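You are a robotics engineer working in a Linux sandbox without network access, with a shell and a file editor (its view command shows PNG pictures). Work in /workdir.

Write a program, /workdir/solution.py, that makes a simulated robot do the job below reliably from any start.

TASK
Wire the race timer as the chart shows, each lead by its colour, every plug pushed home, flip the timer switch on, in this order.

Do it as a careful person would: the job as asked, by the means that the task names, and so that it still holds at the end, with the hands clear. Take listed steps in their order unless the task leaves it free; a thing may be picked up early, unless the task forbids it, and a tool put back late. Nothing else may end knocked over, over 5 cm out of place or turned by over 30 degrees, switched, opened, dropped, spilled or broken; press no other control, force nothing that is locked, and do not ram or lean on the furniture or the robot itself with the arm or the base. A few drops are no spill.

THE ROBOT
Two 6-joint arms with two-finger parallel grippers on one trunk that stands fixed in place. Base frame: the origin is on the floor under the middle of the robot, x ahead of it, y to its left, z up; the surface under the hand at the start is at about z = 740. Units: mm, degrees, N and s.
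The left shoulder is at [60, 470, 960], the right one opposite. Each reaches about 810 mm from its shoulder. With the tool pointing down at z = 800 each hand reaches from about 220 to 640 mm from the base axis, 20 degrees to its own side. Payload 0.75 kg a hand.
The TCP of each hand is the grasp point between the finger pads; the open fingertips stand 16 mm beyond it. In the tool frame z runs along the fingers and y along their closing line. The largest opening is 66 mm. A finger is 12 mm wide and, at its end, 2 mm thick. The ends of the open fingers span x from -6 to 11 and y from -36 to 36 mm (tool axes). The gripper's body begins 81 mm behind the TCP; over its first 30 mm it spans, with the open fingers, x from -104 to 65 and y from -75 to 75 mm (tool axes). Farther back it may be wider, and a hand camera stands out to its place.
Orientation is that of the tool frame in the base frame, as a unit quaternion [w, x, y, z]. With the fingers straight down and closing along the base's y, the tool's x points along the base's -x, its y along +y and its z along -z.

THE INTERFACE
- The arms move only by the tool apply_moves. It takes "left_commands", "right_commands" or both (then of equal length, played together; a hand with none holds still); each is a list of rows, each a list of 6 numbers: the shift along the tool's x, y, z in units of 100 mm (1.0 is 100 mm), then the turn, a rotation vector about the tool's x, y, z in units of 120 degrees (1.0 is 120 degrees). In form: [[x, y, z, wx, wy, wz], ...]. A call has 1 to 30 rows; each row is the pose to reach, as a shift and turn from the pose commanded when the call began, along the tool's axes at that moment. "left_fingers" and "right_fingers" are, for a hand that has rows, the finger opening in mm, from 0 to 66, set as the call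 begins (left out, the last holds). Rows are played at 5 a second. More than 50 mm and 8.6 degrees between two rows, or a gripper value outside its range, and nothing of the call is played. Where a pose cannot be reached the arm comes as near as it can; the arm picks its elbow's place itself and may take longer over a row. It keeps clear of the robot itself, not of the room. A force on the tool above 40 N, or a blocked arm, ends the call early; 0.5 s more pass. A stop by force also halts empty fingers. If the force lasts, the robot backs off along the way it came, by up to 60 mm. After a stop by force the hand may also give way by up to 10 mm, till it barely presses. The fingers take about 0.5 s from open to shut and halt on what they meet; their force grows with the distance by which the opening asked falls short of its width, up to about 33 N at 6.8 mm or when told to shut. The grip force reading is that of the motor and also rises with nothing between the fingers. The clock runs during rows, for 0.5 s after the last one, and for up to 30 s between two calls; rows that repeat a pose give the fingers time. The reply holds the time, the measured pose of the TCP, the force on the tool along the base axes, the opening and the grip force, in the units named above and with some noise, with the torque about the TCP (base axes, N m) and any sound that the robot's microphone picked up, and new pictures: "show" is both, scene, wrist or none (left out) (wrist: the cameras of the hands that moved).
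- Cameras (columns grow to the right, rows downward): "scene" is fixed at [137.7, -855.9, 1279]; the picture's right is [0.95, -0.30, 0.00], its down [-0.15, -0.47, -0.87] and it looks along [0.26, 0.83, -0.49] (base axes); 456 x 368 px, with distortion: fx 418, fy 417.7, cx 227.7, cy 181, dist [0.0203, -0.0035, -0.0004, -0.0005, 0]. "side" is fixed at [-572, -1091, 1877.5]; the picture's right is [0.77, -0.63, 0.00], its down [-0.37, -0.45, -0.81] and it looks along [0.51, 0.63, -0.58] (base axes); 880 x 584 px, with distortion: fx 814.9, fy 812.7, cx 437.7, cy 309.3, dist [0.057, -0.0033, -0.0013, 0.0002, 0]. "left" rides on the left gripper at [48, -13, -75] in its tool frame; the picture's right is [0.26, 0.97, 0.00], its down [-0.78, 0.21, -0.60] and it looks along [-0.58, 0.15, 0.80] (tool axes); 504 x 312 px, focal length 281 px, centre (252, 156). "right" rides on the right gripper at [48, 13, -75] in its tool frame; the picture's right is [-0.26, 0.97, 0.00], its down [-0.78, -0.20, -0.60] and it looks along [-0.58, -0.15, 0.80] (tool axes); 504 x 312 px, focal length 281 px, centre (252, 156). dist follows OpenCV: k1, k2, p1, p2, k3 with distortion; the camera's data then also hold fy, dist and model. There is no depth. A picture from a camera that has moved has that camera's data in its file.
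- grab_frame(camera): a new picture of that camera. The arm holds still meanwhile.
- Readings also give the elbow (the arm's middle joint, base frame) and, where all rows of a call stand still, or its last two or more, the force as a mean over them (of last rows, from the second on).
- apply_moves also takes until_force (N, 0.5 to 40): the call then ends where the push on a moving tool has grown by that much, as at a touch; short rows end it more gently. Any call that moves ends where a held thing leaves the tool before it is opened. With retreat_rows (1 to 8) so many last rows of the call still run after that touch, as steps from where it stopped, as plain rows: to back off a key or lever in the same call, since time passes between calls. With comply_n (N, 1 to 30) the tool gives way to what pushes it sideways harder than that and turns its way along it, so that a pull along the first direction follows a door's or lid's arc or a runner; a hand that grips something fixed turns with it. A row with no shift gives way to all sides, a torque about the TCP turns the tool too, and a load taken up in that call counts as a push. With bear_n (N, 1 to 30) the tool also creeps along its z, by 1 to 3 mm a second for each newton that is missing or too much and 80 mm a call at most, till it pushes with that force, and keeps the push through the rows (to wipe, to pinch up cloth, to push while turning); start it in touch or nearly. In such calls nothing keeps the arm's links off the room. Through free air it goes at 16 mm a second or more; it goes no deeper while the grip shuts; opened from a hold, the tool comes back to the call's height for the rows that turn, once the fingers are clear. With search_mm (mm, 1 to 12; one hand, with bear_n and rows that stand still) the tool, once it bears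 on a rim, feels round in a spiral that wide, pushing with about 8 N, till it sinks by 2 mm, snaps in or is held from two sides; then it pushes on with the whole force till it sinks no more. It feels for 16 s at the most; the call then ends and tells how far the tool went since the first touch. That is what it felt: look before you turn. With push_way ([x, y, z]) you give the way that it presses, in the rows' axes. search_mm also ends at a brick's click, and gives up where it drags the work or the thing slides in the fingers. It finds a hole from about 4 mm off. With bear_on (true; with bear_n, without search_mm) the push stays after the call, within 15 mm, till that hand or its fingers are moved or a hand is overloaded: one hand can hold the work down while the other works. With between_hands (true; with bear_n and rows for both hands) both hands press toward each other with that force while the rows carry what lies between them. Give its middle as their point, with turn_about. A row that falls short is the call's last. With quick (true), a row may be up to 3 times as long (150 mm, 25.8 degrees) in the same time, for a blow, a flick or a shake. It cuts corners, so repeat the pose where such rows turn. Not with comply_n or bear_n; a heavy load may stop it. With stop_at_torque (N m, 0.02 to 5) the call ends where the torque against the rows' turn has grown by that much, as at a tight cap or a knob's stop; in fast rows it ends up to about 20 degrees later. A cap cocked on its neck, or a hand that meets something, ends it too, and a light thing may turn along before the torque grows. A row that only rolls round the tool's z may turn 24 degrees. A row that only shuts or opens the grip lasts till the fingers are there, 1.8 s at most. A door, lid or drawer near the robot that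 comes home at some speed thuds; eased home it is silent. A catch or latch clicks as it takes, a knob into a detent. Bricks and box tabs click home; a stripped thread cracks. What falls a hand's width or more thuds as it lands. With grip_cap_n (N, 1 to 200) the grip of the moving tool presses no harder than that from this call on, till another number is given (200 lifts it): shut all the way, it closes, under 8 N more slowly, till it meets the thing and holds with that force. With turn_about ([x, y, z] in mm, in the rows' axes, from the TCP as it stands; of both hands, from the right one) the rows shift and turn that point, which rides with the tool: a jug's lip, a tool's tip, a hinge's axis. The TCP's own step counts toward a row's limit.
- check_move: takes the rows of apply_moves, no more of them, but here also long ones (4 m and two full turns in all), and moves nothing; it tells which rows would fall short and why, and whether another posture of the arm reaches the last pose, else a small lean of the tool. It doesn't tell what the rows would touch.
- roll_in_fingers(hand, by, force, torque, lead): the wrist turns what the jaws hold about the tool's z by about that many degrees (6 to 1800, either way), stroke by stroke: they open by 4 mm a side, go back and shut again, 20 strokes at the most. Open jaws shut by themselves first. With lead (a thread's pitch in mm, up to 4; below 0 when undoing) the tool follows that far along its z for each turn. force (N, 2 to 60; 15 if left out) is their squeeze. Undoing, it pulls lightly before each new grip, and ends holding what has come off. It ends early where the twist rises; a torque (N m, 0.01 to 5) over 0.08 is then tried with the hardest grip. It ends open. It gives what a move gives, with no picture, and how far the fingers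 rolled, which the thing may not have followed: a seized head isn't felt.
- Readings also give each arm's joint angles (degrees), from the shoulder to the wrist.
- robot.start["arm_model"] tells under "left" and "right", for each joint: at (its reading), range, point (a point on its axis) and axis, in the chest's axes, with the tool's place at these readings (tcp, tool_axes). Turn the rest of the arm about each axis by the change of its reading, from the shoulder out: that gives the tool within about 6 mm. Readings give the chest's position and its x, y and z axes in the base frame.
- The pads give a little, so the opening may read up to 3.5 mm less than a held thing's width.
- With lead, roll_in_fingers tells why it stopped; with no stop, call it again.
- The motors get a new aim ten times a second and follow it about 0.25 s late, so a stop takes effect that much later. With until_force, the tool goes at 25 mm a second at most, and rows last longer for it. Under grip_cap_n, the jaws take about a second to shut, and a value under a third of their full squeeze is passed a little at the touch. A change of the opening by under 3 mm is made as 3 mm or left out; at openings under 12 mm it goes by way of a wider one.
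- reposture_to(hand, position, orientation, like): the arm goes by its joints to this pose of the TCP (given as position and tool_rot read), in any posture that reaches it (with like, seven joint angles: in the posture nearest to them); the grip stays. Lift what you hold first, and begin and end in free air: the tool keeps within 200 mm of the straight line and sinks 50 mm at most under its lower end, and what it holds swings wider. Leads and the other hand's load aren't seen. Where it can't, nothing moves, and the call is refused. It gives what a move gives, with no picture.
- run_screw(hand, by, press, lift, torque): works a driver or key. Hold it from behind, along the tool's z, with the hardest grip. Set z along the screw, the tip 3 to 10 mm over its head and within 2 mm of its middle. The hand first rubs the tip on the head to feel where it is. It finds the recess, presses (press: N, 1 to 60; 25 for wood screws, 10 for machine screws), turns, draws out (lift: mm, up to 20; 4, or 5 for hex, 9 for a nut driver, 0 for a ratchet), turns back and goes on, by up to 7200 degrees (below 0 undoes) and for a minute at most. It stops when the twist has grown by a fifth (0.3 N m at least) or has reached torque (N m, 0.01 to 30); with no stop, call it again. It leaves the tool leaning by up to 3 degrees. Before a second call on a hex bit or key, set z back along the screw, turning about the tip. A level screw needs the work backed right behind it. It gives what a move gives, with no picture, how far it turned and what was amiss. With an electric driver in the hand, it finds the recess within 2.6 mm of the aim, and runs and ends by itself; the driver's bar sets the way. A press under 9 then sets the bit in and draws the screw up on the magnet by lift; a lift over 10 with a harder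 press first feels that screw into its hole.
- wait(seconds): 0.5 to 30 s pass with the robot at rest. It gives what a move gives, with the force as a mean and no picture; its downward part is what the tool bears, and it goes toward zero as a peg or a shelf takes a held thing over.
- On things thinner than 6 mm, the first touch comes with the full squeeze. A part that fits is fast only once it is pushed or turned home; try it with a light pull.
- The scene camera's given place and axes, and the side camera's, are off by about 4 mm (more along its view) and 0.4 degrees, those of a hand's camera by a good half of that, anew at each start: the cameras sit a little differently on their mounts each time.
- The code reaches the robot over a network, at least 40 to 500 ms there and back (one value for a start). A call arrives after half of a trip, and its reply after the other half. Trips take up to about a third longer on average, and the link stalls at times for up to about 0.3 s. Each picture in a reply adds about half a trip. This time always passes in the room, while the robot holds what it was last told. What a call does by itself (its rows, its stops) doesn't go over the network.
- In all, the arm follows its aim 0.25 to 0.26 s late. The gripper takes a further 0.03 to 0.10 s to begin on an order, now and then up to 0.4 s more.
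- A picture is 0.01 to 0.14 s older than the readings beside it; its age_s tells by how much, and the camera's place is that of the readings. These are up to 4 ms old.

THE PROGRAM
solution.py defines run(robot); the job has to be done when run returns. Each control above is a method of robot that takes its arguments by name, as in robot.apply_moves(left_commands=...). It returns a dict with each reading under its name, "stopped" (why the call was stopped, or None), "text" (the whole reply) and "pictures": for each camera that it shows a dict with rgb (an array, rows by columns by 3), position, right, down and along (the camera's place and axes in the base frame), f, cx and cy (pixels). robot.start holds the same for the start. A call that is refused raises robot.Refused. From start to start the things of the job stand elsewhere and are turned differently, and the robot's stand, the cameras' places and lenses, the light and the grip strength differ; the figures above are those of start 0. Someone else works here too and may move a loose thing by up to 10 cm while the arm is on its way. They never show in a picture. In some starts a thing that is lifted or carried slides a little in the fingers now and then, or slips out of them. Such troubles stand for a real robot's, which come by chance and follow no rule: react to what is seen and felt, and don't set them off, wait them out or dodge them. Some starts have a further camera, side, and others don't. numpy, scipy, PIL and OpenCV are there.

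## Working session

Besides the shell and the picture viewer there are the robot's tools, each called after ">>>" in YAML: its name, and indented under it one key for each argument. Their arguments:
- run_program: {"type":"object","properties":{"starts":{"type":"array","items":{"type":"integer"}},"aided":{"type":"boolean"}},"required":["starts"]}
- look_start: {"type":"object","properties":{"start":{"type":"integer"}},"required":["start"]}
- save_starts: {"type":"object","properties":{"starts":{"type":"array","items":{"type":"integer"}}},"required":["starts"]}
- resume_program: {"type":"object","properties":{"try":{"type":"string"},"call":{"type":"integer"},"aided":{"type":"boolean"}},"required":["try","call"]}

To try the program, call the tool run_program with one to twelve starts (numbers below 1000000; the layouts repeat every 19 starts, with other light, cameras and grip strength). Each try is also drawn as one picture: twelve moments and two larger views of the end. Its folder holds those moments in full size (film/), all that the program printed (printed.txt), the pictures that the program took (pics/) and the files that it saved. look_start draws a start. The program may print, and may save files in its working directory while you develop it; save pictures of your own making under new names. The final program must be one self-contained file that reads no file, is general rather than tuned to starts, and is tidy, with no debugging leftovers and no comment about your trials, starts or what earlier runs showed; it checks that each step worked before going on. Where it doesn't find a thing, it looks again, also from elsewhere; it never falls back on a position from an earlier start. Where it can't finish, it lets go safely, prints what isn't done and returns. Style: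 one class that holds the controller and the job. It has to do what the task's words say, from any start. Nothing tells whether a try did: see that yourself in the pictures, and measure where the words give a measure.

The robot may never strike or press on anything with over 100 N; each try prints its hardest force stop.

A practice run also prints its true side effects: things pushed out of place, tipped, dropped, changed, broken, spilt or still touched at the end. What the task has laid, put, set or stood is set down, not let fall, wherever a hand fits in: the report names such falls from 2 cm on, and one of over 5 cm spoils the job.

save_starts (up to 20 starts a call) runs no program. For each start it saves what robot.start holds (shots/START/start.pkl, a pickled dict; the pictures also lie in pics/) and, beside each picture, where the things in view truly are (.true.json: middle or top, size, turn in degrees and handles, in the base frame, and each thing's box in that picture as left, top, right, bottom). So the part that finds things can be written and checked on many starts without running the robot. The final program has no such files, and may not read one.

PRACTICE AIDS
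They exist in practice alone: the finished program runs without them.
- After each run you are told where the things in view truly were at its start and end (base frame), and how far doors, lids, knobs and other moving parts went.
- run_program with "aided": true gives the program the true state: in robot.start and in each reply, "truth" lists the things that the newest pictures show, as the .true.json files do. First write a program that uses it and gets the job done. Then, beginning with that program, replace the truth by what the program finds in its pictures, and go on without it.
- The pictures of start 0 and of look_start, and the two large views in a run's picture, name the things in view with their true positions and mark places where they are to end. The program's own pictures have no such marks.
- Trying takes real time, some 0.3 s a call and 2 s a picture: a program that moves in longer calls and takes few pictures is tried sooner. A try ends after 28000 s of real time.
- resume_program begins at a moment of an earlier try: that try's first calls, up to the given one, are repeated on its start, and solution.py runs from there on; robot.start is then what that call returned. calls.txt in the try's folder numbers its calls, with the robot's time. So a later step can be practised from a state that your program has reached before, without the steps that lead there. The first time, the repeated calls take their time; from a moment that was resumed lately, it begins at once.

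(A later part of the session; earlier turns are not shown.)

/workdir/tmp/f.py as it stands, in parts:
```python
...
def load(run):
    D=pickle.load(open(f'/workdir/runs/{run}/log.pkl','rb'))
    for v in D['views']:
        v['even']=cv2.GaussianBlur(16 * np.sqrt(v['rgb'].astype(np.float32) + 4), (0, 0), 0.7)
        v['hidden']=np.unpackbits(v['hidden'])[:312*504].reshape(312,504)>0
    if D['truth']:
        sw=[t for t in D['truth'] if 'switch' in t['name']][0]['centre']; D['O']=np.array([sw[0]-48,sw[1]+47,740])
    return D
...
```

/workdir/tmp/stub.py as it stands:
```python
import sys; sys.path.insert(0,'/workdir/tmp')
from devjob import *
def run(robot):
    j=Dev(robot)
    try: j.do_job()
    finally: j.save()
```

```bash
cd /workdir && cp tmp/stub.py solution.py && cat parts/b_see.py
```

```text
# ---------------------------------------------------------------- pictures

def ramp(values, low, high):
    return np.clip((values - low) / (high - low), 0, 1)


def make_view(picture):
    """A picture with its camera's lens and its pose as given, in the base frame."""
    axes = Rotation.from_matrix(np.transpose([picture["right"], picture["down"], picture["along"]]))
    rgb = np.ascontiguousarray(picture["rgb"])
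    return {"pose": pose(picture["position"], axes.as_matrix()), "rgb": rgb,
            "f": np.array([picture["f"], picture.get("fy", picture["f"])]),
            "centre": np.array([picture["cx"], picture["cy"]]) - 0.5, "dist": picture.get("dist"),
            "even": cv2.GaussianBlur(16 * np.sqrt(rgb.astype(np.float32) + 4), (0, 0), 0.7),
            "hidden": np.zeros(rgb.shape[:2], bool)}


def project(view, points, camera=None):
    camera = view["pose"] if camera is None else camera
    local = (np.asarray(points, float) - camera[:3, 3]) @ camera[:3, :3]
    flat = local[..., :2] / np.maximum(local[..., 2:], 1.0)
    if view["dist"] is not None:
        k1, k2, p1, p2 = view["dist"][:4]
        x, y = flat[..., 0], flat[..., 1]
        r = np.minimum(x * x + y * y, 2.0)
        gain = 1 + k1 * r + k2 * r * r
        flat = np.stack([x * gain + 2 * p1 * x * y + p2 * (r + 2 * x * x),
                         y * gain + p1 * (r + 2 * y * y) + 2 * p2 * x * y], -1)
    return flat * view["f"] + view["centre"]


def in_sight(view, pixels, border=3):
    """Which pixels lie in the picture and are not hidden by the robot's own hand."""
    height, width = view["hidden"].shape
    column, row = np.moveaxis(np.round(np.clip(pixels, -1e4, 1e4)).astype(int), -1, 0)
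    inside = (column >= border) & (column < width - border) & (row >= border) & (row < height - border)
    return inside & ~view["hidden"][np.clip(row, 0, height - 1), np.clip(column, 0, width - 1)]


def sample(image, pixels):
    """The image's values at any array of (column, row) places."""
    flat = pixels.reshape(-1, 2).astype(np.float32)
    padded = np.vstack([flat, np.zeros((512 - len(flat) % 512, 2), np.float32)]).reshape(-1, 512, 2)
    values = cv2.remap(image, padded, None, cv2.INTER_LINEAR, borderMode=cv2.BORDER_REPLICATE)
    return values.reshape((-1,) + image.shape[2:])[:len(flat)].reshape(pixels.shape[:-1] + image.shape[2:])


def finger_mask(hand, opening, shape, margin, shift=np.zeros(3)):
    """The pixels that the fingers hide from a camera that sits off its place by shift, in its own axes."""
    mask, shift = np.zeros(shape, np.uint8), shift * (SIDE[hand], 1, 1)
    openings = sorted(FINGER_OUTLINES)
    for finger in (0, 1):
        outlines = np.array([FINGER_OUTLINES[known][finger] for known in openings], float)
        outline = np.apply_along_axis(lambda values: np.interp(opening, openings, values), 0, outlines)
        depth = np.interp(outline[:, 1:], (100, 312), (95, 50))
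        outline += ((outline - (252, 156)) * shift[2] - 281 * shift[:2]) / depth
        cv2.fillPoly(mask, [np.round(outline).astype(np.int32)], 1)
    mask = cv2.dilate(mask, cv2.getStructuringElement(cv2.MORPH_ELLIPSE, (2 * margin + 1,) * 2)) > 0
    return mask if hand == "left" else mask[:, ::-1].copy()


def block_edges(low, high, radius, eye, spacing):
    """Points on the edges of a rounded block that the eye sees, their tangents and weights."""
    points, tangents, weights = [], [], []
    for along in range(3):
        first, second = (along + 1) % 3, (along + 2) % 3
        span = high[along] - low[along] - 2.4 * radius
        count = max(2, int(span / spacing))
        for side_1, side_2 in ((-1, -1), (-1, 1), (1, -1), (1, 1)):
            line = np.zeros((count, 3))
            line[:, along] = low[along] + 1.2 * radius + span * (np.arange(count) + 0.5) / count
            line[:, first] = high[first] - radius if side_1 > 0 else low[first] + radius
            line[:, second] = high[second] - radius if side_2 > 0 else low[second] + radius
            sight = eye - line[0]
            sees_1, sees_2 = side_1 * sight[first] > radius, side_2 * sight[second] > radius
            if not (sees_1 or sees_2):
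                continue
            normal = np.zeros(3)
            if sees_1 and sees_2:
                normal[[first, second]] = side_1, side_2
            else:
                sign = side_1 * side_2 * (1 if sees_1 else -1)
                normal[[first, second]] = -sign * sight[second], sign * sight[first]
            points.append(line + radius * normal / np.linalg.norm(normal))
            tangents.append(np.tile(np.eye(3)[along], (count, 1)))
            weights.append(np.full(count, 0.5 if sees_1 and sees_2 else 1.0))
    return np.vstack(points), np.vstack(tangents), np.concatenate(weights)


def behind_block(points, eye, low, high):
    rays = np.where(np.abs(points - eye) < 1e-9, 1e-9, points - eye)
    one, other = (low - eye) / rays, (high - eye) / rays
    enter, leave = np.minimum(one, other).max(-1), np.maximum(one, other).min(-1)
    return (enter < leave) & (enter < 1) & (leave > 0)


def edge_normals(view, points, tangents, camera=None):
    pixels = project(view, points, camera)
    along = project(view, points + 0.5 * tangents, camera) - pixels
    along /= np.linalg.norm(along, axis=1, keepdims=True) + 1e-9
    return pixels, np.c_[-along[:, 1], along[:, 0]]


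def find_edges(view, pixels, normals, reach):
    """The clearest edge within reach across each pixel: where it is, and its contrast."""
    steps = np.arange(-reach - 1, reach + 1.01, 0.5)
    across = pixels[:, None] + normals[:, None] * steps[:, None]
    along = np.c_[normals[:, 1], -normals[:, 0]][:, None]
    profile = sum(sample(view["even"], across + along * side) for side in (-1.5, 0, 1.5)) / 3
    slope, steps = np.linalg.norm(profile[:, 2:] - profile[:, :-2], axis=2), steps[1:-1]
    merit = np.minimum(slope, 25 + 0.2 * slope) * np.exp(-0.5 * (steps / reach) ** 2)
    merit[:, 1:-1] *= (slope[:, 1:-1] >= slope[:, 2:]) & (slope[:, 1:-1] >= slope[:, :-2])
    merit[:, [0, -1]] = 0
    rows, best = np.arange(len(pixels)), np.clip(merit.argmax(1), 1, len(steps) - 2)
    distance = steps[best] + 0.5 * peak(slope[rows, best - 1], slope[rows, best], slope[rows, best + 1])
    found = pixels + normals * distance[:, None]
    return found, slope[rows, best] * ((merit[rows, best] > 2.5) & in_sight(view, found))


def edge_maps(image, seen, faint, clear, blur):
    """How much each pixel lies on an edge, for normals that are 15 degrees apart from the row's direction on."""
    right, down = cv2.Sobel(image, -1, 1, 0) / 8, cv2.Sobel(image, -1, 0, 1) / 8
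    total, bias, mixed = [part.sum(2) / 2
                          for part in (right ** 2 + down ** 2, right ** 2 - down ** 2, 2 * right * down)]
    maps = []
    for angle in np.arange(12) * np.pi / 6:
        swing = bias * math.cos(angle) + mixed * math.sin(angle)
        edge = ramp(np.sqrt(abs(total + swing)) - 1.5 * np.sqrt(abs(total - swing)), faint, clear) * np.float32(seen)
        maps.append(cv2.GaussianBlur(cv2.dilate(edge, np.ones((3, 3), np.uint8)), (0, 0), blur))
    return np.array(maps)


def peak(before, top, after):
    """Place of the peak of a parabola through three neighbouring values."""
    return 0.5 * np.clip((before - after) / np.minimum(before - 2 * top + after, -1e-9), -1, 1)


def robust_fit(residuals, weights, scale, values, information):
    """Values that keep weighted residuals small, outliers aside, against a prior centred on zero."""
    for _ in range(4):
        errors = residuals(values)
        jacobian = np.transpose([(residuals(values + change) - errors) / 1e-3
                                 for change in 1e-3 * np.eye(len(values))])
        trust = weights ** 2 / (1 + (errors / scale) ** 2)
        gained = jacobian.T @ (jacobian * trust[:, None])
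        values = values - np.linalg.solve(gained + information,
                                          jacobian.T @ (trust * errors) + information @ values)
    return values, gained, residuals(values)


def fit_mount(view):
    """How far a hand's camera sits from its given place, by the open fingertips; the view is in tool axes."""
    corners = np.array([(11.2, 42.2, 0), (TIP_REAR, 35, 15.7), (TIP_REAR, 33, 15.7),
                        (TIP_FRONT, 33, 15.7), (-4.5, 33, 0)])
    lines = [corners[[first, first + 1]] * (1, side, 1) for side in (-1, 1) for first in (0, 2, 3)]
    points = np.vstack([np.linspace(*line, 12)[2:-2] for line in lines])
    tangents = np.repeat([unit(line[1] - line[0]) for line in lines], 8, axis=0)
    normals = edge_normals(view, points, tangents)[1]
    shifts = np.reshape(np.meshgrid(*[np.arange(-9.0, 9.1)] * 3), (3, -1)).T
    pixels = project(view, points - shifts[:, None])
    grey = cv2.GaussianBlur(view["even"].mean(2), (0, 0), 1.0)
    contrast = np.abs(sample(grey, pixels + 1.5 * normals) - sample(grey, pixels - 1.5 * normals))
    shift = shifts[np.minimum(contrast, 30).mean(1).argmax()]
    for reach in (4, 2, 2):
        found, contrast = find_edges(view, project(view, points - shift), normals, reach)
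        shift = robust_fit(lambda values: ((project(view, points - values) - found) * normals).sum(1),
                           np.minimum(1, contrast / 10), 0.3 * reach, shift, np.eye(3) / 9)[0]
    return shift


# ---------------------------------------------------------------- finding the boxes

def box_bounds():
    return [(np.array([0, y - width / 2, BOX_FOOT]), np.array([BOX_DEPTH, y + width / 2, BOX_HEIGHT]))
            for _, y, width in BOXES]


def socket_place(name):
    return np.array([0.0, SOCKETS[name][0], SOCKET_HEIGHT])


def box_edges(camera, spacing):
    eye, bounds, parts = camera[:3, 3], box_bounds(), []
    for index, (low, high) in enumerate(bounds):
        points, tangents, weights = block_edges(low, high, BOX_RADIUS, eye, spacing)
        seen = (points - eye) @ camera[:3, 2] > 30
        for other in bounds[:index] + bounds[index + 1:]:
            seen &= ~behind_block(points, eye, *other)
        parts.append((points[seen], tangents[seen], (weights * np.where(points[:, 2] < 5, 0.6, 1))[seen]))
    return [np.concatenate(part) for part in zip(*parts)]


def find_hole(view, camera, name, reach):
    """The pixel of an empty socket within reach (mm) of where the camera pose puts it, or None."""
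    middle, colour = socket_place(name), SOCKETS[name][1]
    sight = middle - camera[:3, 3]
    distance = np.linalg.norm(sight)
    half_width, half_height = HOLES[colour]
    if sight[0] < 0.3 * distance or distance > 330 or sight @ camera[:3, 2] < 30:
        return None
    zoom = 4
    columns, rows, slack = int((half_width + 2.5) * zoom), int((half_height + 2.5) * zoom), int(reach * zoom)
    y, z = np.meshgrid(np.arange(-columns - slack, columns + slack + 1) / zoom,
                       np.arange(-rows - slack, rows + slack + 1) / zoom)
    face = sample(view["rgb"].astype(np.float32).mean(2),
                  project(view, middle + np.stack([0 * y, y, z], -1), camera))
    y, z = y[slack:-slack, slack:-slack], z[slack:-slack, slack:-slack]
    outside = (np.maximum(abs(y) - half_width, abs(z) - half_height) if colour == "grey"
               else np.hypot(y, z) - half_width)
    patterns = [np.float32((outside > 0) * np.where(outside < 0.8, 1, beyond_rim)) for beyond_rim in (0.1, 0.5, 1)]
    blur = 0.8 * zoom * distance / view["f"][0]
    match = max((cv2.matchTemplate(face, cv2.GaussianBlur(pattern, (0, 0), blur), cv2.TM_CCOEFF_NORMED)
                 for pattern in patterns), key=np.max)
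    _, likeness, _, (column, row) = cv2.minMaxLoc(match)
    if likeness < 0.7 or not (0 < column < 2 * slack and 0 < row < 2 * slack):
        return None
    middle = middle + np.array([0, column + peak(*match[row, column - 1:column + 2]) - slack,
                                row + peak(*match[row - 1:row + 2, column]) - slack]) / zoom
    corners = [(0, a * half_width, b * half_height) for a in (-1, 1) for b in (-1, 1)]
    visible = in_sight(view, project(view, middle + corners, camera))
    return project(view, middle, camera) if visible.all() or likeness > 0.85 - 0.03 * visible.sum() else None


def face_marks(view):
    """Points on the boxes' plain lower fronts, and for each box a map of where the picture looks like that."""
    colours = colour_maps(view["rgb"])
    soft = cv2.GaussianBlur(view["even"], (0, 0), 1.0)
    busy = np.hypot(cv2.Sobel(soft, -1, 1, 0), cv2.Sobel(soft, -1, 0, 1)).max(2) / 8
    plain = 1 - ramp(cv2.dilate(busy, np.ones((3, 3), np.uint8)), 2, 6)
    colours["white"] = colours["grey"] = 1 - np.max([colours[name] for name in ("black", "yellow", "green")], 0)
    maps = np.array([(2 * plain * colours[colour] - 1) * ~view["hidden"] for colour, _, _ in BOXES])
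    marks = np.array([(0, y + side, z, index) for index, (_, y, width) in enumerate(BOXES)
                      for side in np.arange(12 - width / 2, width / 2 - 10, 12) for z in (12, 21, 30)])
    return marks[:, :3], marks[:, 3].astype(int), maps


def search_boxes(view, spread, count):
    """The likeliest steps of the camera, of up to spread degrees, that lay the boxes on the picture."""
    camera = view["pose"]
    edges = edge_maps(cv2.GaussianBlur(view["even"], (0, 0), 1.0), ~view["hidden"], 0, 12, 1.5)
    points, tangents, _ = box_edges(camera, 10)
    normals = edge_normals(view, points, tangents)[1]
    slants = np.round(np.arctan2(normals[:, 1], normals[:, 0]) / np.pi * 12).astype(int) % 12
    marks, boxes, faces = face_marks(view)
    maps = np.pad(np.vstack([edges, 0.5 * faces]), ((0, 0), (1, 1), (1, 1)))
    points, kinds = np.vstack([points, marks]), np.r_[slants, len(edges) + boxes]
    near = (np.abs(project(view, points) - view["centre"]) < view["centre"] + 50).all(1)
    local = place(inverse(camera), points[near]).astype(np.float32)
    grid = np.arange(-spread, spread + 0.1, 0.7)
    turns = np.reshape(np.meshgrid(grid, grid, np.arange(-4, 5) * spread / 6), (3, -1)).T
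    depths, scores = np.array([0.0, -1.2, 1.2, -2.4, 2.4]) * spread, []
    for depth in depths:
        turned = (local - np.float32([0, 0, depth])) @ turn(turns).astype(np.float32)
        pixels = np.round(turned[..., :2] / turned[..., 2:] * view["f"] + view["centre"]).astype(int) + 1
        scores.append(maps[kinds[near], np.clip(pixels[..., 1], 0, maps.shape[1] - 1),
                           np.clip(pixels[..., 0], 0, maps.shape[2] - 1)].sum(1))
    depths, scores, steps = depths[np.argmax(scores, 0)], np.max(scores, 0), []
    for _ in range(count):
        best = scores.argmax()
        steps.append(np.r_[camera[:3, 2] * depths[best], camera[:3, :3] @ turns[best]])
        scores[np.linalg.norm((turns - turns[best])[:, :2], axis=1) < 2.5] = -np.inf
    return steps


def fit_boxes(view, step, covariance, reaches, empty):
    """Correct the camera's pose by the boxes' edges and empty sockets.

    Gives the step from the view's pose, the information gained, how many edge points fit,
    how many were looked for, and the sockets that were found.
    """
    for reach in reaches:
        camera = nudge(view["pose"], step)
        points, tangents, weights = box_edges(camera, 4)
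        pixels, normals = edge_normals(view, points, tangents, camera)
        seen = in_sight(view, pixels)
        points, pixels, normals, weights = points[seen], pixels[seen], normals[seen], weights[seen]
        found, contrast = find_edges(view, pixels, normals, reach)
        holes = {name: find_hole(view, camera, name, 0.7 * reach + 0.5) for name in empty}
        holes = {name: pixel for name, pixel in holes.items() if pixel is not None}
        places = np.reshape([socket_place(name) for name in holes], (-1, 3))
        spots = np.reshape(list(holes.values()), (-1, 2))

        def residuals(values):
            moved = nudge(view["pose"], values)
            return np.r_[((project(view, points, moved) - found) * normals).sum(1),
                         (project(view, places, moved) - spots).ravel()]

        trust = np.r_[0.5 * weights * np.minimum(1, contrast / 10), np.full(spots.size, 4.0)]
        step, gained, errors = robust_fit(residuals, trust, 0.3 * reach, step, np.linalg.inv(covariance))
    fitting = ((np.abs(errors[:len(points)]) < 1.0) & (contrast > 0)).sum()
    return step, gained, fitting, len(points), list(holes)


def colour_maps(rgb):
    """How much each pixel looks like each colour of the job, from 0 to 1."""
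    level = np.log(cv2.GaussianBlur(rgb.astype(np.float32), (0, 0), 0.6) + 12)
    lit = level.mean(2) > np.median(level.mean(2))
    plain = lit & (np.ptp(level, axis=2) < 0.35)
    level = level - np.median(level[plain if plain.any() else lit], axis=0)
    red, green, blue = np.moveaxis(level, -1, 0)
    neutral = 1 - ramp(np.ptp(level, axis=2), 0.25, 0.45)
    return {"red": ramp(red - np.maximum(green, blue), 0.35, 0.65),
            "blue": ramp(blue - red, 0.35, 0.7) * ramp(blue - green, 0.1, 0.25),
            "green": ramp(green - np.maximum(red, blue), 0.2, 0.45),
            "yellow": ramp(green - blue, 0.45, 0.8) * ramp(red - green, -0.1, 0.05),
            "black": ramp(-level.max(2), 0.6, 0.9) * neutral,
            "white": ramp(level.min(2), -0.3, 0.15) * neutral,
            "grey": neutral * (1 - ramp(-level.max(2), 0.8, 1.1))}


def guess_boxes(views, table):
    """The pose of the boxes' frame in the base frame that fits their colours in the views best."""
    spots = {colour: np.array([(x, y + side * width, z) for side in np.linspace(-0.4, 0.4, 5)
                               for x, z in ((0, 15), (0, 45), (12, BOX_HEIGHT), (55, BOX_HEIGHT))])
             for colour, y, width in BOXES}
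    worth = {"yellow": 1.5, "black": 0.5, "white": 0.7, "grey": 0.3, "green": 2.0}
    maps = [colour_maps(view["rgb"]) for view in views]
    best = np.array([520.0, 0.0, 0.0])
    for spans, counts, blur in (((240, 320, 24), (25, 33, 9), 3.0), ((20, 20, 4), (11, 11, 9), 1.5)):
        guesses = best + np.reshape(np.meshgrid(*map(np.linspace, np.negative(spans), spans, counts)), (3, -1)).T
        axes = turn(guesses[:, 2:] * (0, 0, 1))
        origins = np.c_[guesses[:, :2], np.full(len(guesses), table)]
        scores = np.zeros(len(guesses))
        for colour, points in spots.items():
            points = np.einsum("nij,pj->npi", axes, points) + origins[:, None]
            for view, likeness in zip(views, maps):
                pixels = project(view, points)
                values = sample(cv2.GaussianBlur(likeness[colour], (0, 0), blur), pixels)
                scores += view.get("worth", 1.0) * worth[colour] * (values * in_sight(view, pixels)).mean(1)
        best = guesses[scores.argmax()]
    return heading_pose((best[0], best[1], table), best[2])


def find_knob(view):
    """The y of the switch's red knob, or None."""
    ys = np.arange(SWITCH_ON - 16, SWITCH_ON + 32, 0.5)
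    pixels = project(view, np.c_[np.full(len(ys), SWITCH_X - 5), ys, np.full(len(ys), BOX_HEIGHT + 7)])
    red = sample(colour_maps(view["rgb"])["red"], pixels) > 0.5
    return ys[red].mean() if in_sight(view, pixels).all() and 14 < red.sum() < 40 else None
```

>>> run_program:
  starts: [136,126,125]
  aided: true

```text
start 136: the program ran to its end; ended at 1051 s after 609 calls; force stops 0; side effects: none; picture: runs/039_start136/film.png
truly, at the start (base frame, mm): red lead middle [321.0, 150.0, 743.0]; red plug middle [287.0, 360.0, 746.0], turned 5.0 degrees; red plug middle [363.0, -58.0, 746.0], turned -169.0 degrees; black lead middle [263.0, -133.0, 743.0]; black plug middle [248.0, 3.0, 746.0], turned 6.0 degrees; black plug middle [278.0, -269.0, 746.0], turned -174.0 degrees; grey lead middle [354.0, 353.0, 743.0]; grey plug middle [387.0, 484.0, 746.0], turned -16.0 degrees; grey plug middle [320.0, 221.0, 746.0], turned 164.0 degrees; blue lead middle [313.0, -215.0, 743.0]; blue plug middle [326.0, -1.0, 746.0], turned -3.0 degrees; blue plug middle [300.0, -428.0, 746.0], turned 177.0 degrees; yellow lead middle [446.0, -89.0, 743.0]; yellow plug middle [442.0, 109.0, 746.0], turned 1.0 degrees; yellow plug middle [451.0, -288.0, 746.0], turned -179.0 degrees; timer switch middle [528.0, -12.0, 816.0], slid to 0.0 (shut 0.0, open 15.0)
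truly, at the end (base frame, mm): red lead middle [381.0, -98.0, 758.0]; red plug middle [469.0, 35.0, 780.0], turned -90.0 degrees; red plug middle [469.0, -240.0, 780.0], turned -90.0 degrees; black lead middle [397.0, 155.0, 762.0]; black plug middle [467.0, 115.0, 780.0], turned -91.0 degrees; black plug middle [467.0, 210.0, 780.0], turned -90.0 degrees; grey lead middle [396.0, -85.0, 764.0]; grey plug middle [466.0, -140.0, 781.0], turned -90.0 degrees; grey plug middle [466.0, -45.0, 780.0], turned -90.0 degrees; blue lead middle [382.0, -148.0, 758.0]; blue plug middle [469.0, -5.0, 780.0], turned -89.0 degrees; blue plug middle [469.0, -280.0, 780.0], turned -90.0 degrees; yellow lead middle [381.0, 195.0, 758.0]; yellow plug middle [469.0, 305.0, 780.0], turned -90.0 degrees; yellow plug middle [469.0, 75.0, 780.0], turned -90.0 degrees; timer switch middle [528.0, -28.0, 816.0], slid to 15.0 (shut 0.0, open 15.0)
truly, parts that move: timer switch slides from 0 (shut) to 15 (open) mm: 0 at the start, 0 to 15 on the way, 15 at the end
MARK insp1 t 1005.3 call 570
MARK switch t 1025.5 call 591
All leads are plugged in and the timer is on.

start 126: the program ran to its end; ended at 1358 s after 641 calls; force stops 0; side effects: none; picture: runs/039_start126/film.png
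truly, at the start (base frame, mm): red lead middle [381.0, 126.0, 743.0]; red plug middle [426.0, 335.0, 746.0], turned -12.0 degrees; red plug middle [336.0, -83.0, 746.0], turned 168.0 degrees; black lead middle [372.0, -236.0, 743.0]; black plug middle [414.0, -105.0, 746.0], turned -18.0 degrees; black plug middle [330.0, -365.0, 746.0], turned 162.0 degrees; grey lead middle [456.0, 77.0, 745.0]; grey plug middle [435.0, 211.0, 746.0], turned 6.0 degrees; grey plug middle [492.0, -55.0, 748.0], turned -160.0 degrees; blue lead middle [452.0, -360.0, 743.0]; blue plug middle [498.0, -151.0, 746.0], turned -12.0 degrees; blue plug middle [406.0, -569.0, 746.0], turned 168.0 degrees; yellow lead middle [441.0, -157.0, 743.0]; yellow plug middle [486.0, 37.0, 746.0], turned -12.0 degrees; yellow plug middle [397.0, -351.0, 746.0], turned 167.0 degrees; timer switch middle [578.0, -112.0, 816.0], slid to 0.0 (shut 0.0, open 15.0)
truly, at the end (base frame, mm): red lead middle [430.0, -198.0, 759.0]; red plug middle [519.0, -65.0, 780.0], turned -89.0 degrees; red plug middle [519.0, -340.0, 780.0], turned -90.0 degrees; black lead middle [447.0, 54.0, 762.0]; black plug middle [516.0, 15.0, 781.0], turned -90.0 degrees; black plug middle [517.0, 110.0, 780.0], turned -90.0 degrees; grey lead middle [444.0, -186.0, 767.0]; grey plug middle [516.0, -240.0, 781.0], turned -89.0 degrees; grey plug middle [516.0, -145.0, 780.0], turned -89.0 degrees; blue lead middle [431.0, -246.0, 757.0]; blue plug middle [518.0, -380.0, 780.0], turned -91.0 degrees; blue plug middle [519.0, -105.0, 780.0], turned -89.0 degrees; yellow lead middle [431.0, 94.0, 757.0]; yellow plug middle [519.0, 205.0, 780.0], turned -90.0 degrees; yellow plug middle [519.0, -25.0, 780.0], turned -90.0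 degrees; timer switch middle [578.0, -128.0, 816.0], slid to 15.0 (shut 0.0, open 15.0)
truly, parts that move: timer switch slides from 0 (shut) to 15 (open) mm: 0 at the start, 0 to 15 on the way, 15 at the end
MARK insp1 t 1294.9 call 602
MARK switch t 1324.6 call 623
All leads are plugged in and the timer is on.

start 125: the program ran to its end; ended at 1066 s after 592 calls; force stops 1, the hardest at 40 N; side effects: none; picture: runs/039_start125/film.png
truly, at the start (base frame, mm): red lead middle [346.0, 188.0, 743.0]; red plug middle [407.0, 393.0, 746.0], turned -16.0 degrees; red plug middle [286.0, -18.0, 746.0], turned 164.0 degrees; black lead middle [323.0, -164.0, 743.0]; black plug middle [351.0, -30.0, 746.0], turned -12.0 degrees; black plug middle [295.0, -298.0, 746.0], turned 168.0 degrees; grey lead middle [296.0, 212.0, 743.0]; grey plug middle [297.0, 348.0, 746.0], turned -1.0 degrees; grey plug middle [294.0, 75.0, 746.0], turned 179.0 degrees; blue lead middle [404.0, -228.0, 743.0]; blue plug middle [447.0, -19.0, 746.0], turned -11.0 degrees; blue plug middle [361.0, -438.0, 746.0], turned 169.0 degrees; yellow lead middle [408.0, -66.0, 743.0]; yellow plug middle [412.0, 133.0, 746.0], turned -1.0 degrees; yellow plug middle [405.0, -265.0, 747.0], turned -179.0 degrees; timer switch middle [528.0, -12.0, 816.0], slid to 0.0 (shut 0.0, open 15.0)
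truly, at the end (base frame, mm): red lead middle [381.0, -98.0, 758.0]; red plug middle [468.0, -240.0, 780.0], turned -90.0 degrees; red plug middle [469.0, 35.0, 780.0], turned -90.0 degrees; black lead middle [396.0, 156.0, 763.0]; black plug middle [466.0, 116.0, 780.0], turned -92.0 degrees; black plug middle [466.0, 211.0, 780.0], turned -91.0 degrees; grey lead middle [395.0, -86.0, 767.0]; grey plug middle [466.0, -140.0, 781.0], turned -89.0 degrees; grey plug middle [466.0, -45.0, 781.0], turned -90.0 degrees; blue lead middle [382.0, -146.0, 757.0]; blue plug middle [469.0, -280.0, 780.0], turned -90.0 degrees; blue plug middle [469.0, -5.0, 780.0], turned -89.0 degrees; yellow lead middle [380.0, 195.0, 758.0]; yellow plug middle [469.0, 305.0, 780.0], turned -90.0 degrees; yellow plug middle [469.0, 75.0, 780.0], turned -90.0 degrees; timer switch middle [528.0, -27.0, 816.0], slid to 15.0 (shut 0.0, open 15.0)
truly, parts that move: timer switch slides from 0 (shut) to 15 (open) mm: 0 at the start, 0 to 15 on the way, 15 at the end
REPOSTURE [259.2, -11.3, 1049.6]
REPOSTURE [632.8, 581.0, 982.4]
MARK insp1 t 1019.3 call 553
MARK switch t 1040.1 call 574
All leads are plugged in and the timer is on.
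```

```bash
cd /workdir && cp old/solution_032.py solution.py; grep -n "pick grey" -A14 runs/039_start136/trace.txt | tail -34 | cut -c1-220; echo; grep -n "pick yellow" -A12 runs/039_start126/trace.txt | tail -40 | cut -c1-220; grep -n "STOP\|SETBACK\|SHORT\|stopped" runs/039_start125/trace.txt | cut -c1-200
```

```text
48-[448 #268 v58] STEP 8 cpu 0.5  
49-[448 #268 v58]   pick red right t 14 lean 0 ->  finish lane 1 cost 2.1 q 0.96 crowd 0.9 [-183.4  -86. ] -94
50-[467 #278 v61]   held w 11.9 fit 0.97 0.85 0.76 Fz 6 grip [ 0.3 -1.   1. ] truth (array([-180.,  -89.,   65.]), 177.0, 88)
51-[476 #281 v62]    sight line_up (np.True_, True) tip [-15.9  -0.8  -0.5] -> [-15.9  -0.4   0.5] dgrip [ 0.7 -0.2  0.2] fit 0.77 22 39 true (array([-15. ,  -1.2,   0. ]), 0.0, 87)
--
65:[549 #322 v69]   pick grey left t 14 lean 0 -> [-195.  -50.  -90.]  cost 5.7 q 0.87 crowd 0.0 [-169.1  534.7] 105
66-[565 #331 v72]   held w 17.0 fit 0.91 0.81 0.88 Fz 10 grip [ 5.3  0.4 -0.6] truth (array([-167.,  529.,   65.]), 10.0, 89)
67-[570 #336 v72]    hoist [-127.9  397.8  371.7] 81 far [(array([-150.,  242.,  167.]), 261, 14), (array([-144.,  267.,  156.]), 261, 7)]
68-[588 #342 v72]    lay [-193.1  -49.2   64.6] -90 far [(array([-192.,  211.,    7.]), 91, 90)]
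69-[596 #349 v72]   put [(array([-186.,  -45.]), -90), (array([-193.,  225.]), 86)]
70-[604 #355 v74] STEP 11 cpu 0.5  
71:[604 #355 v74]   pick grey right t 14 lean 0 ->  screen cost 1.2 q 0.87 crowd 0.0 [-186.   -46.2] -94
72-[623 #365 v77]   held w 17.0 fit 1.00 0.84 0.81 Fz 6 grip [ 0.5  0.6 -0. ] truth (array([-185.,  -45.,   65.]), -179.0, 82)
73-[631 #368 v78]    sight line_up (np.True_, True) tip [-16.   -0.4   0.4] -> [-17.8  -0.6   0.3] dgrip [-1.7 -0.2  1.2] fit 0.77 52 64 true (array([-17.5,  -0.5,   2. ]), 0.0, 81)
74-[635 #370 v78]    felt -0.4
75-[639 #372 v79]    sight line_up (np.True_, True) tip [-15.5   0.   -0.1] -> [-15.2  -0.1  -0.7] dgrip [ 0.3 -0.1  1.2] fit 0.86 53 65 true (array([-14.5,  -0.5,   2. ]), 0.0, 82)
76-[650 #377 v79]    push 0.5 10:4.5(-0.6,-6) 14:8.7S(-0.1,-11) 
77-[653 #379 v79]   IN screen
78-[659 #384 v80] STEP 12 cpu 0.0  
79:[659 #384 v80]   pick grey right t 20 lean 0 ->  timer screen cost 0.0 q 0.82 crowd 0.0 [-211.2  -16.2] 123
80-[680 #394 v83]   held w 17.0 fit 0.97 0.92 0.76 Fz 11 grip [ 2.9  0.3 -0.7] truth (array([-208.,  -21.,   63.]), 30.0, 88)
81-[689 #397 v84]    sight line_up (np.True_, True) tip [-15.4  -0.8  -1.9] -> [-17.4  -1.2  -2.2] dgrip [-2.  -0.4  1.2] fit 0.91 65 87 true (array([-16.5,  -1. ,  -1. ]), 0.0, 87)
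82-[693 #399 v84]    felt -0.8
83-[697 #401 v85]    sight line_up (np.True_, True) tip [-15.5   0.5   1.3] -> [-15.    0.6   0.6] dgrip [ 0.4 -0.2  1. ] fit 0.95 63 83 true (array([-14.5,   1. ,   2. ]), 0.0, 89)
84-[708 #406 v85]    push 2.5 10:5.4(0.5,-9) 14:9.4S(0.4,-12) 
85-[711 #408 v85]   IN timer screen
86-[711 #410 v85] STEP 13 cpu 0.5  
87-[711 #410 v85]   pick black left t 20 lean 0 -> [-145.   70.  -90.] timer power cost 2.1 q 0.84 crowd 0.0 [180.2 544.1] 42
88-[730 #420 v88]   held w 11.9 fit 1.00 1.00 0.68 Fz 6 grip [1.3 0.1 0.3] truth (array([180., 537.,  57.]), -50.0, 85)
89-[735 #425 v88]    hoist [ 76.5 456.7 368. ] 40 far [(array([ 53., 427., 134.]), 221, 12)]
90-[748 #430 v88]    lay [-143.2   67.8   66.2] -90 far [(array([-140.,  329.,    6.]), 88, 90)]
91-[756 #433 v89]    sight line_up (np.True_, True) tip [-15.7   0.3   0.7] -> [-16.1   0.6   1.7] dgrip [-0.2  0.1 -0.3] fit 0.74 75 83 true (array([-16.,   1.,   2.]), -1.0, 90)
92-[760 #435 v89]    felt 0.1
93-[764 #437 v90]    sight line_up (np.True_, True) tip [-16.5   0.9  -0.9] -> [-16.6   0.8  -0.8] dgrip [-0.1  0.1 -0.2] fit 0.77 70 84 true (array([-16.,   1.,   0.]), 0.0, 90)

86-[874 #407 v86]   held w 11.9 fit 0.97 1.00 0.94 Fz 4 grip [ 3.1  0.3 -0.2] truth (array([-38., 447.,  58.]), -14.0, 90)
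87-[882 #412 v86]    hoist [-40.1 217.8 485.6] 8 far [(array([-101.,  278.,  114.]), 178, 9), (array([-72., 158., 111.]), 190, 13)]
88-[897 #417 v86]    lay [177.2 525.3  58.5] 10 far [(array([-206.,  476.,    6.]), 188, 90)]
89-[908 #424 v86]   put [(array([-212.,  476.]), 186), (array([184., 526.]), 10)]
90-[916 #430 v88] STEP 13 cpu 0.3  
91-[916 #430 v88]   pick black left t 14 lean 0 -> [-145.   70.  -90.]  cost 7.0 q 1.00 crowd 0.0 [-166.8  107.5] 82
92-[937 #439 v91]   held w 11.8 fit 1.00 0.91 0.92 Fz 7 grip [ 2.7 -2.4 -0.2] truth (array([-167.,  107.,   66.]), -8.0, 91)
93-[944 #444 v91]    hoist [-122.1  134.5  393.5] 12 far [(array([-165.,  145.,  138.]), 192, 16), (array([-166.,  136.,  138.]), 193, 14)]
94-[958 #449 v91]    lay [-147.6   69.9   66.5] -90 far [(array([-147.,  330.,    7.]), 89, 88)]
95-[970 #456 v91]   put [(array([-144.,   71.]), -90), (array([-146.,  342.]), 97)]
96-[980 #462 v93] STEP 14 cpu 0.4  
97-[980 #462 v93]   pick black left t 28 lean 0 ->  timer power cost 1.1 q 0.99 crowd 0.0 [-143.4   71.2] -91
--
113:[1098 #514 v104]   pick yellow left t 28 lean 0 -> [-195.  -30.  -90.]  cost 8.6 q 0.99 crowd 1.3 [180.2 529. ] 9
114-[1118 #523 v107]   held w 11.8 fit 1.00 0.94 0.94 Fz 3 grip [-0.3 -0.8  0.7] truth (array([179., 519.,  56.]), -80.0, 87)
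115-[1126 #528 v107]    hoist [-17.4 498.8 459.3] 9 far [(array([-142.,  484.,  114.]), 185, 8), (array([-126.,  485.,  111.]), 185, 5)]
116-[1142 #533 v107]    lay [-198.2  -29.9   64.5] -90 far [(array([-189.,  357.,    6.]), 90, 90)]
117-[1153 #540 v107]   put [(array([-188.,  365.]), 87), (array([-187.,  -30.]), -90)]
118-[1168 #548 v109] STEP 17 cpu 0.4  
119:[1168 #548 v109]   pick yellow right t 28 lean 0 ->  timer gate cost 2.5 q 0.97 crowd 1.9 [-186.1  -28. ] -91
120-[1192 #558 v112]   held w 11.8 fit 0.91 0.85 0.68 Fz 6 grip [-0.4 -0.9  1.1] truth (array([-186.,  -29.,   65.]), -180.0, 82)
121-[1200 #561 v113]    sight line_up (np.True_, True) tip [-15.5  -0.4   0.5] -> [-15.9  -0.9   0.7] dgrip [-0.3  0.   0.7] fit 0.77 71 102 true (array([-15.,  -1.,   3.]), -1.0, 82)
122-[1206 #563 v113]    felt -0.6
123-[1209 #565 v114]    sight line_up (np.True_, True) tip [-15.1   0.3  -0.7] -> [-15.    0.2  -1.1] dgrip [0.2 0.  0.8] fit 0.77 73 100 true (array([-14.,   0.,   1.]), -1.0, 83)
124-[1226 #571 v114]    push 1.3 10:6.7(-0.8,-8) 14:11.8(0.8,-10) 18:14.1S(1.4,-22) 
125-[1230 #573 v114]   IN timer gate
126-[1236 #578 v115] STEP 18 cpu 0.0  
127:[1236 #578 v115]   pick yellow left t 20 lean 0 ->  gate box cost 0.7 q 0.98 crowd 0.7 [-187.8  342.9] 95
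128-[1257 #587 v118]   held w 11.9 fit 0.97 1.00 0.85 Fz 2 grip [ 5.3  0.5 -0.6] truth (array([-190.,  344.,   66.]), 4.0, 89)
129-[1266 #590 v119]    sight line_up (np.True_, True) tip [-16.8  -2.8  -0.2] -> [-16.3  -3.3   1.3] dgrip [ 0.3  0.2 -0.7] fit 0.89 28 43 true (array([-17. ,  -2.4,   2. ]), 0.0, 89)
130-[1271 #592 v119]    felt 0.8
131-[1275 #594 v120]    sight line_up (np.True_, True) tip [-15.1   1.1  -0.1] -> [-15.4   1.4   0.3] dgrip [-0.2  0.1 -0.5] fit 0.89 27 45 true (array([-16. ,   1.6,   1. ]), 0.0, 88)
132-[1291 #600 v120]    push 0.5 10:6.5(-1.8,-2) 14:11.6(-1.0,-5) 18:14.1S(0.6,-13) 
133-[1295 #602 v120]   IN gate box
134-[1295 #602 v120] INSPECT
135-[1296 #604 v121] CHECK gate box 0.4 fit 1.00 [-11.    0.6   0. ]
136-[1299 #606 v122] CHECK battery 0.4 fit 0.97 [-13.    0.1   0. ]
137-[1302 #608 v123] CHECK timer power 0.3 fit 1.00 [-14.   0.   1.]
138-[1311 #611 v124] CHECK timer gate 0.2 fit 0.95 [-11.   0.   0.]
139-[1313 #613 v125] CHECK timer lane 1 0.5 fit 1.00 [-11.   0.   0.]
7:[136 #77 v24]   SHORT rm can: row 25 (row 25: the arm is stretched; short by 5.0 mm and 0.0 degrees) [-226.6  -50.   316.2]
70:[599 #330 v72]   SHORT rm can: row 25 (row 25: joint 3 at its end (1 is at the shoulder); short by 10.0 mm and 1. [150.2 548.  240.6]
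114:[903 #493 v107]   #493 903.0 l aim-read [0. 0. 0.] true [-198.9  538.9   14.4] F [0.9, 0.7, -0.8] w 16.6 stopped in row 1 (left hand): the force on the tool passed its limit at 40 N (the readings
```

```bash
cd /workdir/tmp && export OMP_NUM_THREADS=1 OPENBLAS_NUM_THREADS=1 && cat > u7.py <<'EOF'
# truth tilt of each picked plug: lying, under the fingers, held, and at the sightings
from f import *
import glob,os,re
rows=[]
for run in sorted(glob.glob('../runs/029_start*')+glob.glob('../runs/039_start*')):
    name=os.path.basename(run); D=pickle.load(open(run+'/log.pkl','rb')); V=D['views']
    sw=[t for t in D['truth'] if 'switch' in t['name']][0]['centre']; O=np.array([sw[0]-48,sw[1]+47,740])
    L=open(run+'/trace.txt').read().split('\n')
    for i,l in enumerate(L):
        m=re.search(r'v(\d+)\]\s+pick (\w+) (\w+) t (\d+) lean (-?\d+) ->(.*)cost',l)
        if not m or 'held' not in L[i+1]: continue
        v=int(re.search(r'v(\d+)\]',L[i+1]).group(1)); col=m.group(2)
        def tr(k):
            P=V[k]['held'][0]; c=[(np.linalg.norm(np.array(t['centre'])-O-P[:3,3]),t) for t in V[k]['truth'] or [] if t['name']==col+' plug']
            if not c: return (np.nan,np.nan,np.nan)
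            t=min(c,key=lambda c:c[0])[1]; return (t['tilt'],t['centre'][2]-740,np.degrees(np.arcsin(P[2,0])))
        ks=[v-2,v-1,v]
        for l2 in L[i+2:]:
            if 'STEP' in l2 or 'push' in l2: break
            if 'sight' in l2: ks.append(int(re.search(r'v(\d+)\]',l2).group(1)))
        rows.append((name,col,m.group(3),int(m.group(4)),int(m.group(5)),m.group(6).strip(),ks,[tr(k) for k in ks],re.search(r'grip (\[.*?\])',L[i+1]).group(1),re.search(r'Fz (-?\d+)',L[i+1]).group(1)))
pickle.dump(rows,open('u7.pkl','wb'))
print(V[v]['truth'][0])
A=np.array([[r[7][0][0],r[7][2][0],r[7][3][0] if len(r[7])>3 else np.nan] for r in rows])
for j in range(3): print(j,dict(zip(*[x.tolist() for x in np.unique(A[:,j][~np.isnan(A[:,j])],return_counts=True)])))
for r in rows:
    if max(abs(t[0]-90) for t in r[7][2:])>=5: print(r[0][4:],r[1],r[2][0],'t',r[3],'lean',r[4],r[5][-28:],r[6],' '.join('%.0f/z%.0f/e%.0f'%t for t in r[7]),r[8],'Fz',r[9])
EOF
python u7.py
```

```text
{'name': 'red lead', 'centre': [381.0, -98.0, 758.0], 'corners': [[371.0, 5.0, 754.0], [403.0, -228.0, 767.0], [446.0, -240.0, 780.0], [446.0, 35.0, 780.0]], 'top_z': 780.0}
0 {80.0: 2, 81.0: 3, 82.0: 7, 83.0: 2, 84.0: 9, 85.0: 8, 86.0: 15, 87.0: 8, 88.0: 12, 89.0: 2, 90.0: 139}
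1 {81.0: 3, 82.0: 4, 83.0: 4, 84.0: 12, 85.0: 9, 86.0: 11, 87.0: 13, 88.0: 14, 89.0: 29, 90.0: 61, 91.0: 39, 92.0: 5, 93.0: 1, 94.0: 2}
2 {80.0: 2, 81.0: 2, 82.0: 2, 83.0: 5, 84.0: 4, 85.0: 2, 86.0: 9, 87.0: 8, 88.0: 9, 89.0: 20, 90.0: 35, 91.0: 14, 92.0: 7, 93.0: 7, 94.0: 1, 96.0: 2}
start101 black l t 20 lean 0 45.  110.  -90.] timer power [91, 92, 93, 94, 95, 96] 82/z8/e-0 82/z8/e-2 84/z66/e0 83/z44/e-1 84/z41/e-0 84/z40/e-1 [-1.7  0.2  0.7] Fz 9
start101 yellow l t 28 lean 0 195.  -50.  -90.] timer gate [103, 104, 105, 106, 107] 85/z7/e-1 85/z7/e-2 84/z58/e-2 86/z39/e-1 87/z41/e-0 [2.3 0.1 1.3] Fz 1
start102 black r t 14 lean 0 [-170.  130.   80.] [80, 81, 82] 85/z8/e-0 85/z8/e-1 85/z59/e-1 [ 1.1 -0.6  0.4] Fz 9
start102 black l t 20 lean 0 45.  110.  -90.] timer power [85, 86, 87, 88, 89, 90] 81/z9/e-0 81/z9/e-2 81/z68/e0 80/z44/e-1 81/z42/e-1 81/z40/e-1 [ 1.4 -0.4 -0.1] Fz 5
start107 grey l t 14 lean 0 [-170.  470.   80.] [50, 51, 52] 85/z8/e0 85/z8/e-1 84/z58/e-3 [-0.5 -0.2  1.3] Fz 7
start107 red r t 20 lean 0 timer lane 1 [66, 67, 68, 69, 70, 71] 90/z6/e-0 90/z6/e-0 91/z63/e-1 92/z40/e0 92/z40/e-1 95/z41/e0 [-0.1 -0.4 -0. ] Fz 6
start107 grey r t 20 lean 0 screen [77, 78, 79, 80, 81] 82/z8/e-0 82/z8/e-2 83/z63/e-1 84/z43/e-0 84/z40/e-1 [0.3 0.  1.8] Fz 12
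start107 grey r t 14 lean 0 timer screen [85, 86, 87, 88, 89] 84/z8/e-0 84/z8/e-2 85/z66/e-1 88/z40/e-1 89/z41/e-1 [ 3.   0.4 -0.3] Fz 9
start107 black l t 28 lean 0 timer power [100, 101, 102, 103, 104] 82/z8/e0 82/z8/e-1 84/z66/e-1 84/z44/e-1 85/z42/e-1 [-0.2  0.2  1.3] Fz 7
start107 yellow l t 28 lean 0 [-195.  -30.  -90.] [111, 112, 113] 86/z7/e0 86/z7/e0 85/z57/e-3 [-1.7 -0.4  1.6] Fz 7
start107 yellow r t 28 lean 0 timer gate [116, 117, 118, 119, 120] 84/z8/e-1 84/z8/e-2 85/z63/e0 85/z41/e-1 86/z40/e-0 [-1.1 -1.2  0.7] Fz 9
start86 grey r t 8 lean 0 screen [57, 58, 59, 60, 61] 84/z8/e0 84/z8/e-2 84/z65/e-1 86/z43/e0 85/z41/e-0 [-1.2 -1.6  2.1] Fz 7
start89 black r t 20 lean 0 [-170.   70.   80.] [87, 88, 89] 84/z8/e-0 84/z8/e-2 83/z60/e-2 [ 0.4 -0.4  0.9] Fz 8
start89 black l t 14 lean 0 45.  110.  -90.] timer power [92, 93, 94, 95, 96] 80/z9/e-0 80/z9/e-2 81/z68/e-0 81/z44/e-1 82/z42/e-0 [-0.8  0.1  0.5] Fz 9
start90 grey r t 14 lean 0 screen [67, 68, 69, 70, 71] 84/z8/e-0 84/z8/e-1 84/z65/e-1 83/z45/e-1 84/z41/e-0 [-1.1 -0.1  0.7] Fz 7
start90 black l t 14 lean 0 45.   90.  -90.] timer power [84, 85, 86, 87, 88] 82/z8/e-0 82/z8/e-2 84/z65/e1 83/z41/e-0 83/z41/e-1 [ 1.3 -0.8  0. ] Fz 8
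start90 yellow l t 20 lean 0 195.  -50.  -90.] timer gate [95, 96, 97, 98, 99] 86/z7/e-0 86/z7/e-1 85/z60/e-2 86/z41/e-1 87/z41/e-1 [ 0.4 -0.7  0.6] Fz 8
start91 yellow l t 28 lean 0 195.  -50.  -90.] timer gate [93, 94, 95, 96, 97] 85/z7/e0 85/z7/e-0 85/z54/e-2 87/z41/e-0 87/z42/e-0 [-0.5 -1.   0.9] Fz 8
start92 grey r t 20 lean 0 screen [70, 71, 72, 73, 74] 87/z7/e-0 87/z7/e-0 87/z65/e1 86/z40/e1 85/z41/e-0 [ 0.7  0.6 -1.1] Fz 7
start92 grey r t 20 lean 0 timer screen [76, 77, 78, 79, 80] 90/z6/e-0 90/z6/e-2 90/z64/e-0 92/z41/e0 96/z40/e1 [ 3.2  0.3 -0.4] Fz 5
start92 black l t 20 lean 0 45.   70.  -90.] timer power [91, 92, 93, 94, 95] 82/z8/e-0 82/z8/e-2 82/z65/e-0 82/z42/e-1 82/z42/e-1 [-1.1 -0.4  1. ] Fz 8
start92 yellow l t 20 lean 0 195.  -50.  -90.] timer gate [102, 103, 104, 105, 106] 86/z7/e-0 86/z7/e-2 84/z60/e-2 86/z41/e-1 86/z41/e-1 [ 0.1 -0.1  1.3] Fz 2
start93 grey r t 14 lean 0 screen [64, 65, 66, 67, 68] 84/z8/e-0 84/z8/e-1 84/z65/e-1 85/z42/e-0 85/z41/e-0 [-2.1 -0.5  0.7] Fz 9
start93 black l t 14 lean 0 45.  110.  -90.] timer power [81, 82, 83, 84, 85] 84/z8/e-0 84/z8/e-2 85/z63/e-0 89/z41/e-0 89/z41/e-0 [-0.8 -0.9  0.9] Fz 12
start93 yellow l t 20 lean 0 195.  -50.  -90.] timer gate [92, 93, 94, 95, 96] 88/z7/e-0 88/z7/e-1 88/z57/e-2 96/z38/e-0 96/z39/e-0 [ 1.8 -0.1  0.5] Fz 5
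start99 grey r t 14 lean 0 screen [72, 73, 74, 75, 76] 83/z8/e-0 83/z8/e-0 84/z67/e-0 84/z43/e-1 85/z41/e-1 [-0.7  0.1  1.5] Fz 8
start99 black r t 20 lean 0 [-170.   70.   80.] [84, 85, 86] 83/z8/e-0 83/z8/e-2 82/z60/e-2 [-1.1 -0.5  1.7] Fz 11
start99 black l t 14 lean 0 45.  110.  -90.] timer power [89, 90, 91, 92, 93] 80/z9/e-0 80/z9/e-2 81/z67/e-0 80/z45/e-1 81/z42/e-1 [-0.3  0.1  0.7] Fz 6
start125 blue r t 14 lean 0 finish lane 2 [53, 54, 55, 56, 57, 58] 90/z6/e-0 90/z6/e-1 91/z66/e-0 91/z43/e0 95/z42/e0 94/z41/e1 [4.3 0.2 0. ] Fz 2
start125 grey r t 20 lean 0 screen [78, 79, 80, 81, 82, 83, 84, 85] 81/z8/e-0 81/z8/e0 83/z66/e-1 83/z43/e-1 84/z41/e-1 85/z40/e-1 86/z41/e-1 86/z40/e-0 [ 1.1 -1.8  0.3] Fz 4
start125 black l t 20 lean 0 timer power [95, 96, 97, 98, 99] 84/z8/e-0 84/z8/e-1 84/z57/e-2 90/z43/e0 89/z41/e-0 [1.8 0.1 0.9] Fz 9
start126 grey l t 14 lean 0 [-195.   10.  -90.] [62, 63, 64] 86/z7/e0 86/z7/e-2 85/z60/e-2 [-1.8 -0.7  1.2] Fz 1
start126 grey r t 20 lean 0 screen [67, 68, 69, 70, 71, 72] 82/z8/e-0 82/z8/e-2 83/z66/e-0 83/z42/e-1 84/z42/e-1 85/z41/e-1 [ 1.6 -1.   1.1] Fz 8
start126 black l t 28 lean 0 timer power [94, 95, 96, 97, 98] 84/z8/e0 84/z8/e-1 84/z63/e-0 84/z43/e-0 84/z42/e-0 [3.1 0.1 0.1] Fz 12
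start126 yellow r t 28 lean 0 timer gate [110, 111, 112, 113, 114] 81/z8/e-0 81/z8/e-2 82/z65/e-0 82/z43/e-1 83/z41/e-1 [-0.4 -0.9  1.1] Fz 6
start136 grey r t 14 lean 0 screen [75, 76, 77, 78, 79] 82/z8/e-1 82/z8/e-1 82/z65/e1 81/z42/e-1 82/z42/e-1 [ 0.5  0.6 -0. ] Fz 6
start136 black l t 20 lean 0 45.   70.  -90.] timer power [86, 87, 88, 89, 90] 86/z7/e-0 86/z7/e-1 85/z57/e-2 90/z42/e0 90/z40/e0 [1.3 0.1 0.3] Fz 6
start136 yellow l t 20 lean 0 195.  -50.  -90.] timer gate [102, 103, 104, 105, 106] 87/z7/e-0 87/z7/e-2 91/z65/e0 96/z36/e0 95/z38/e0 [-0.3 -0.1  0.8] Fz 7
```

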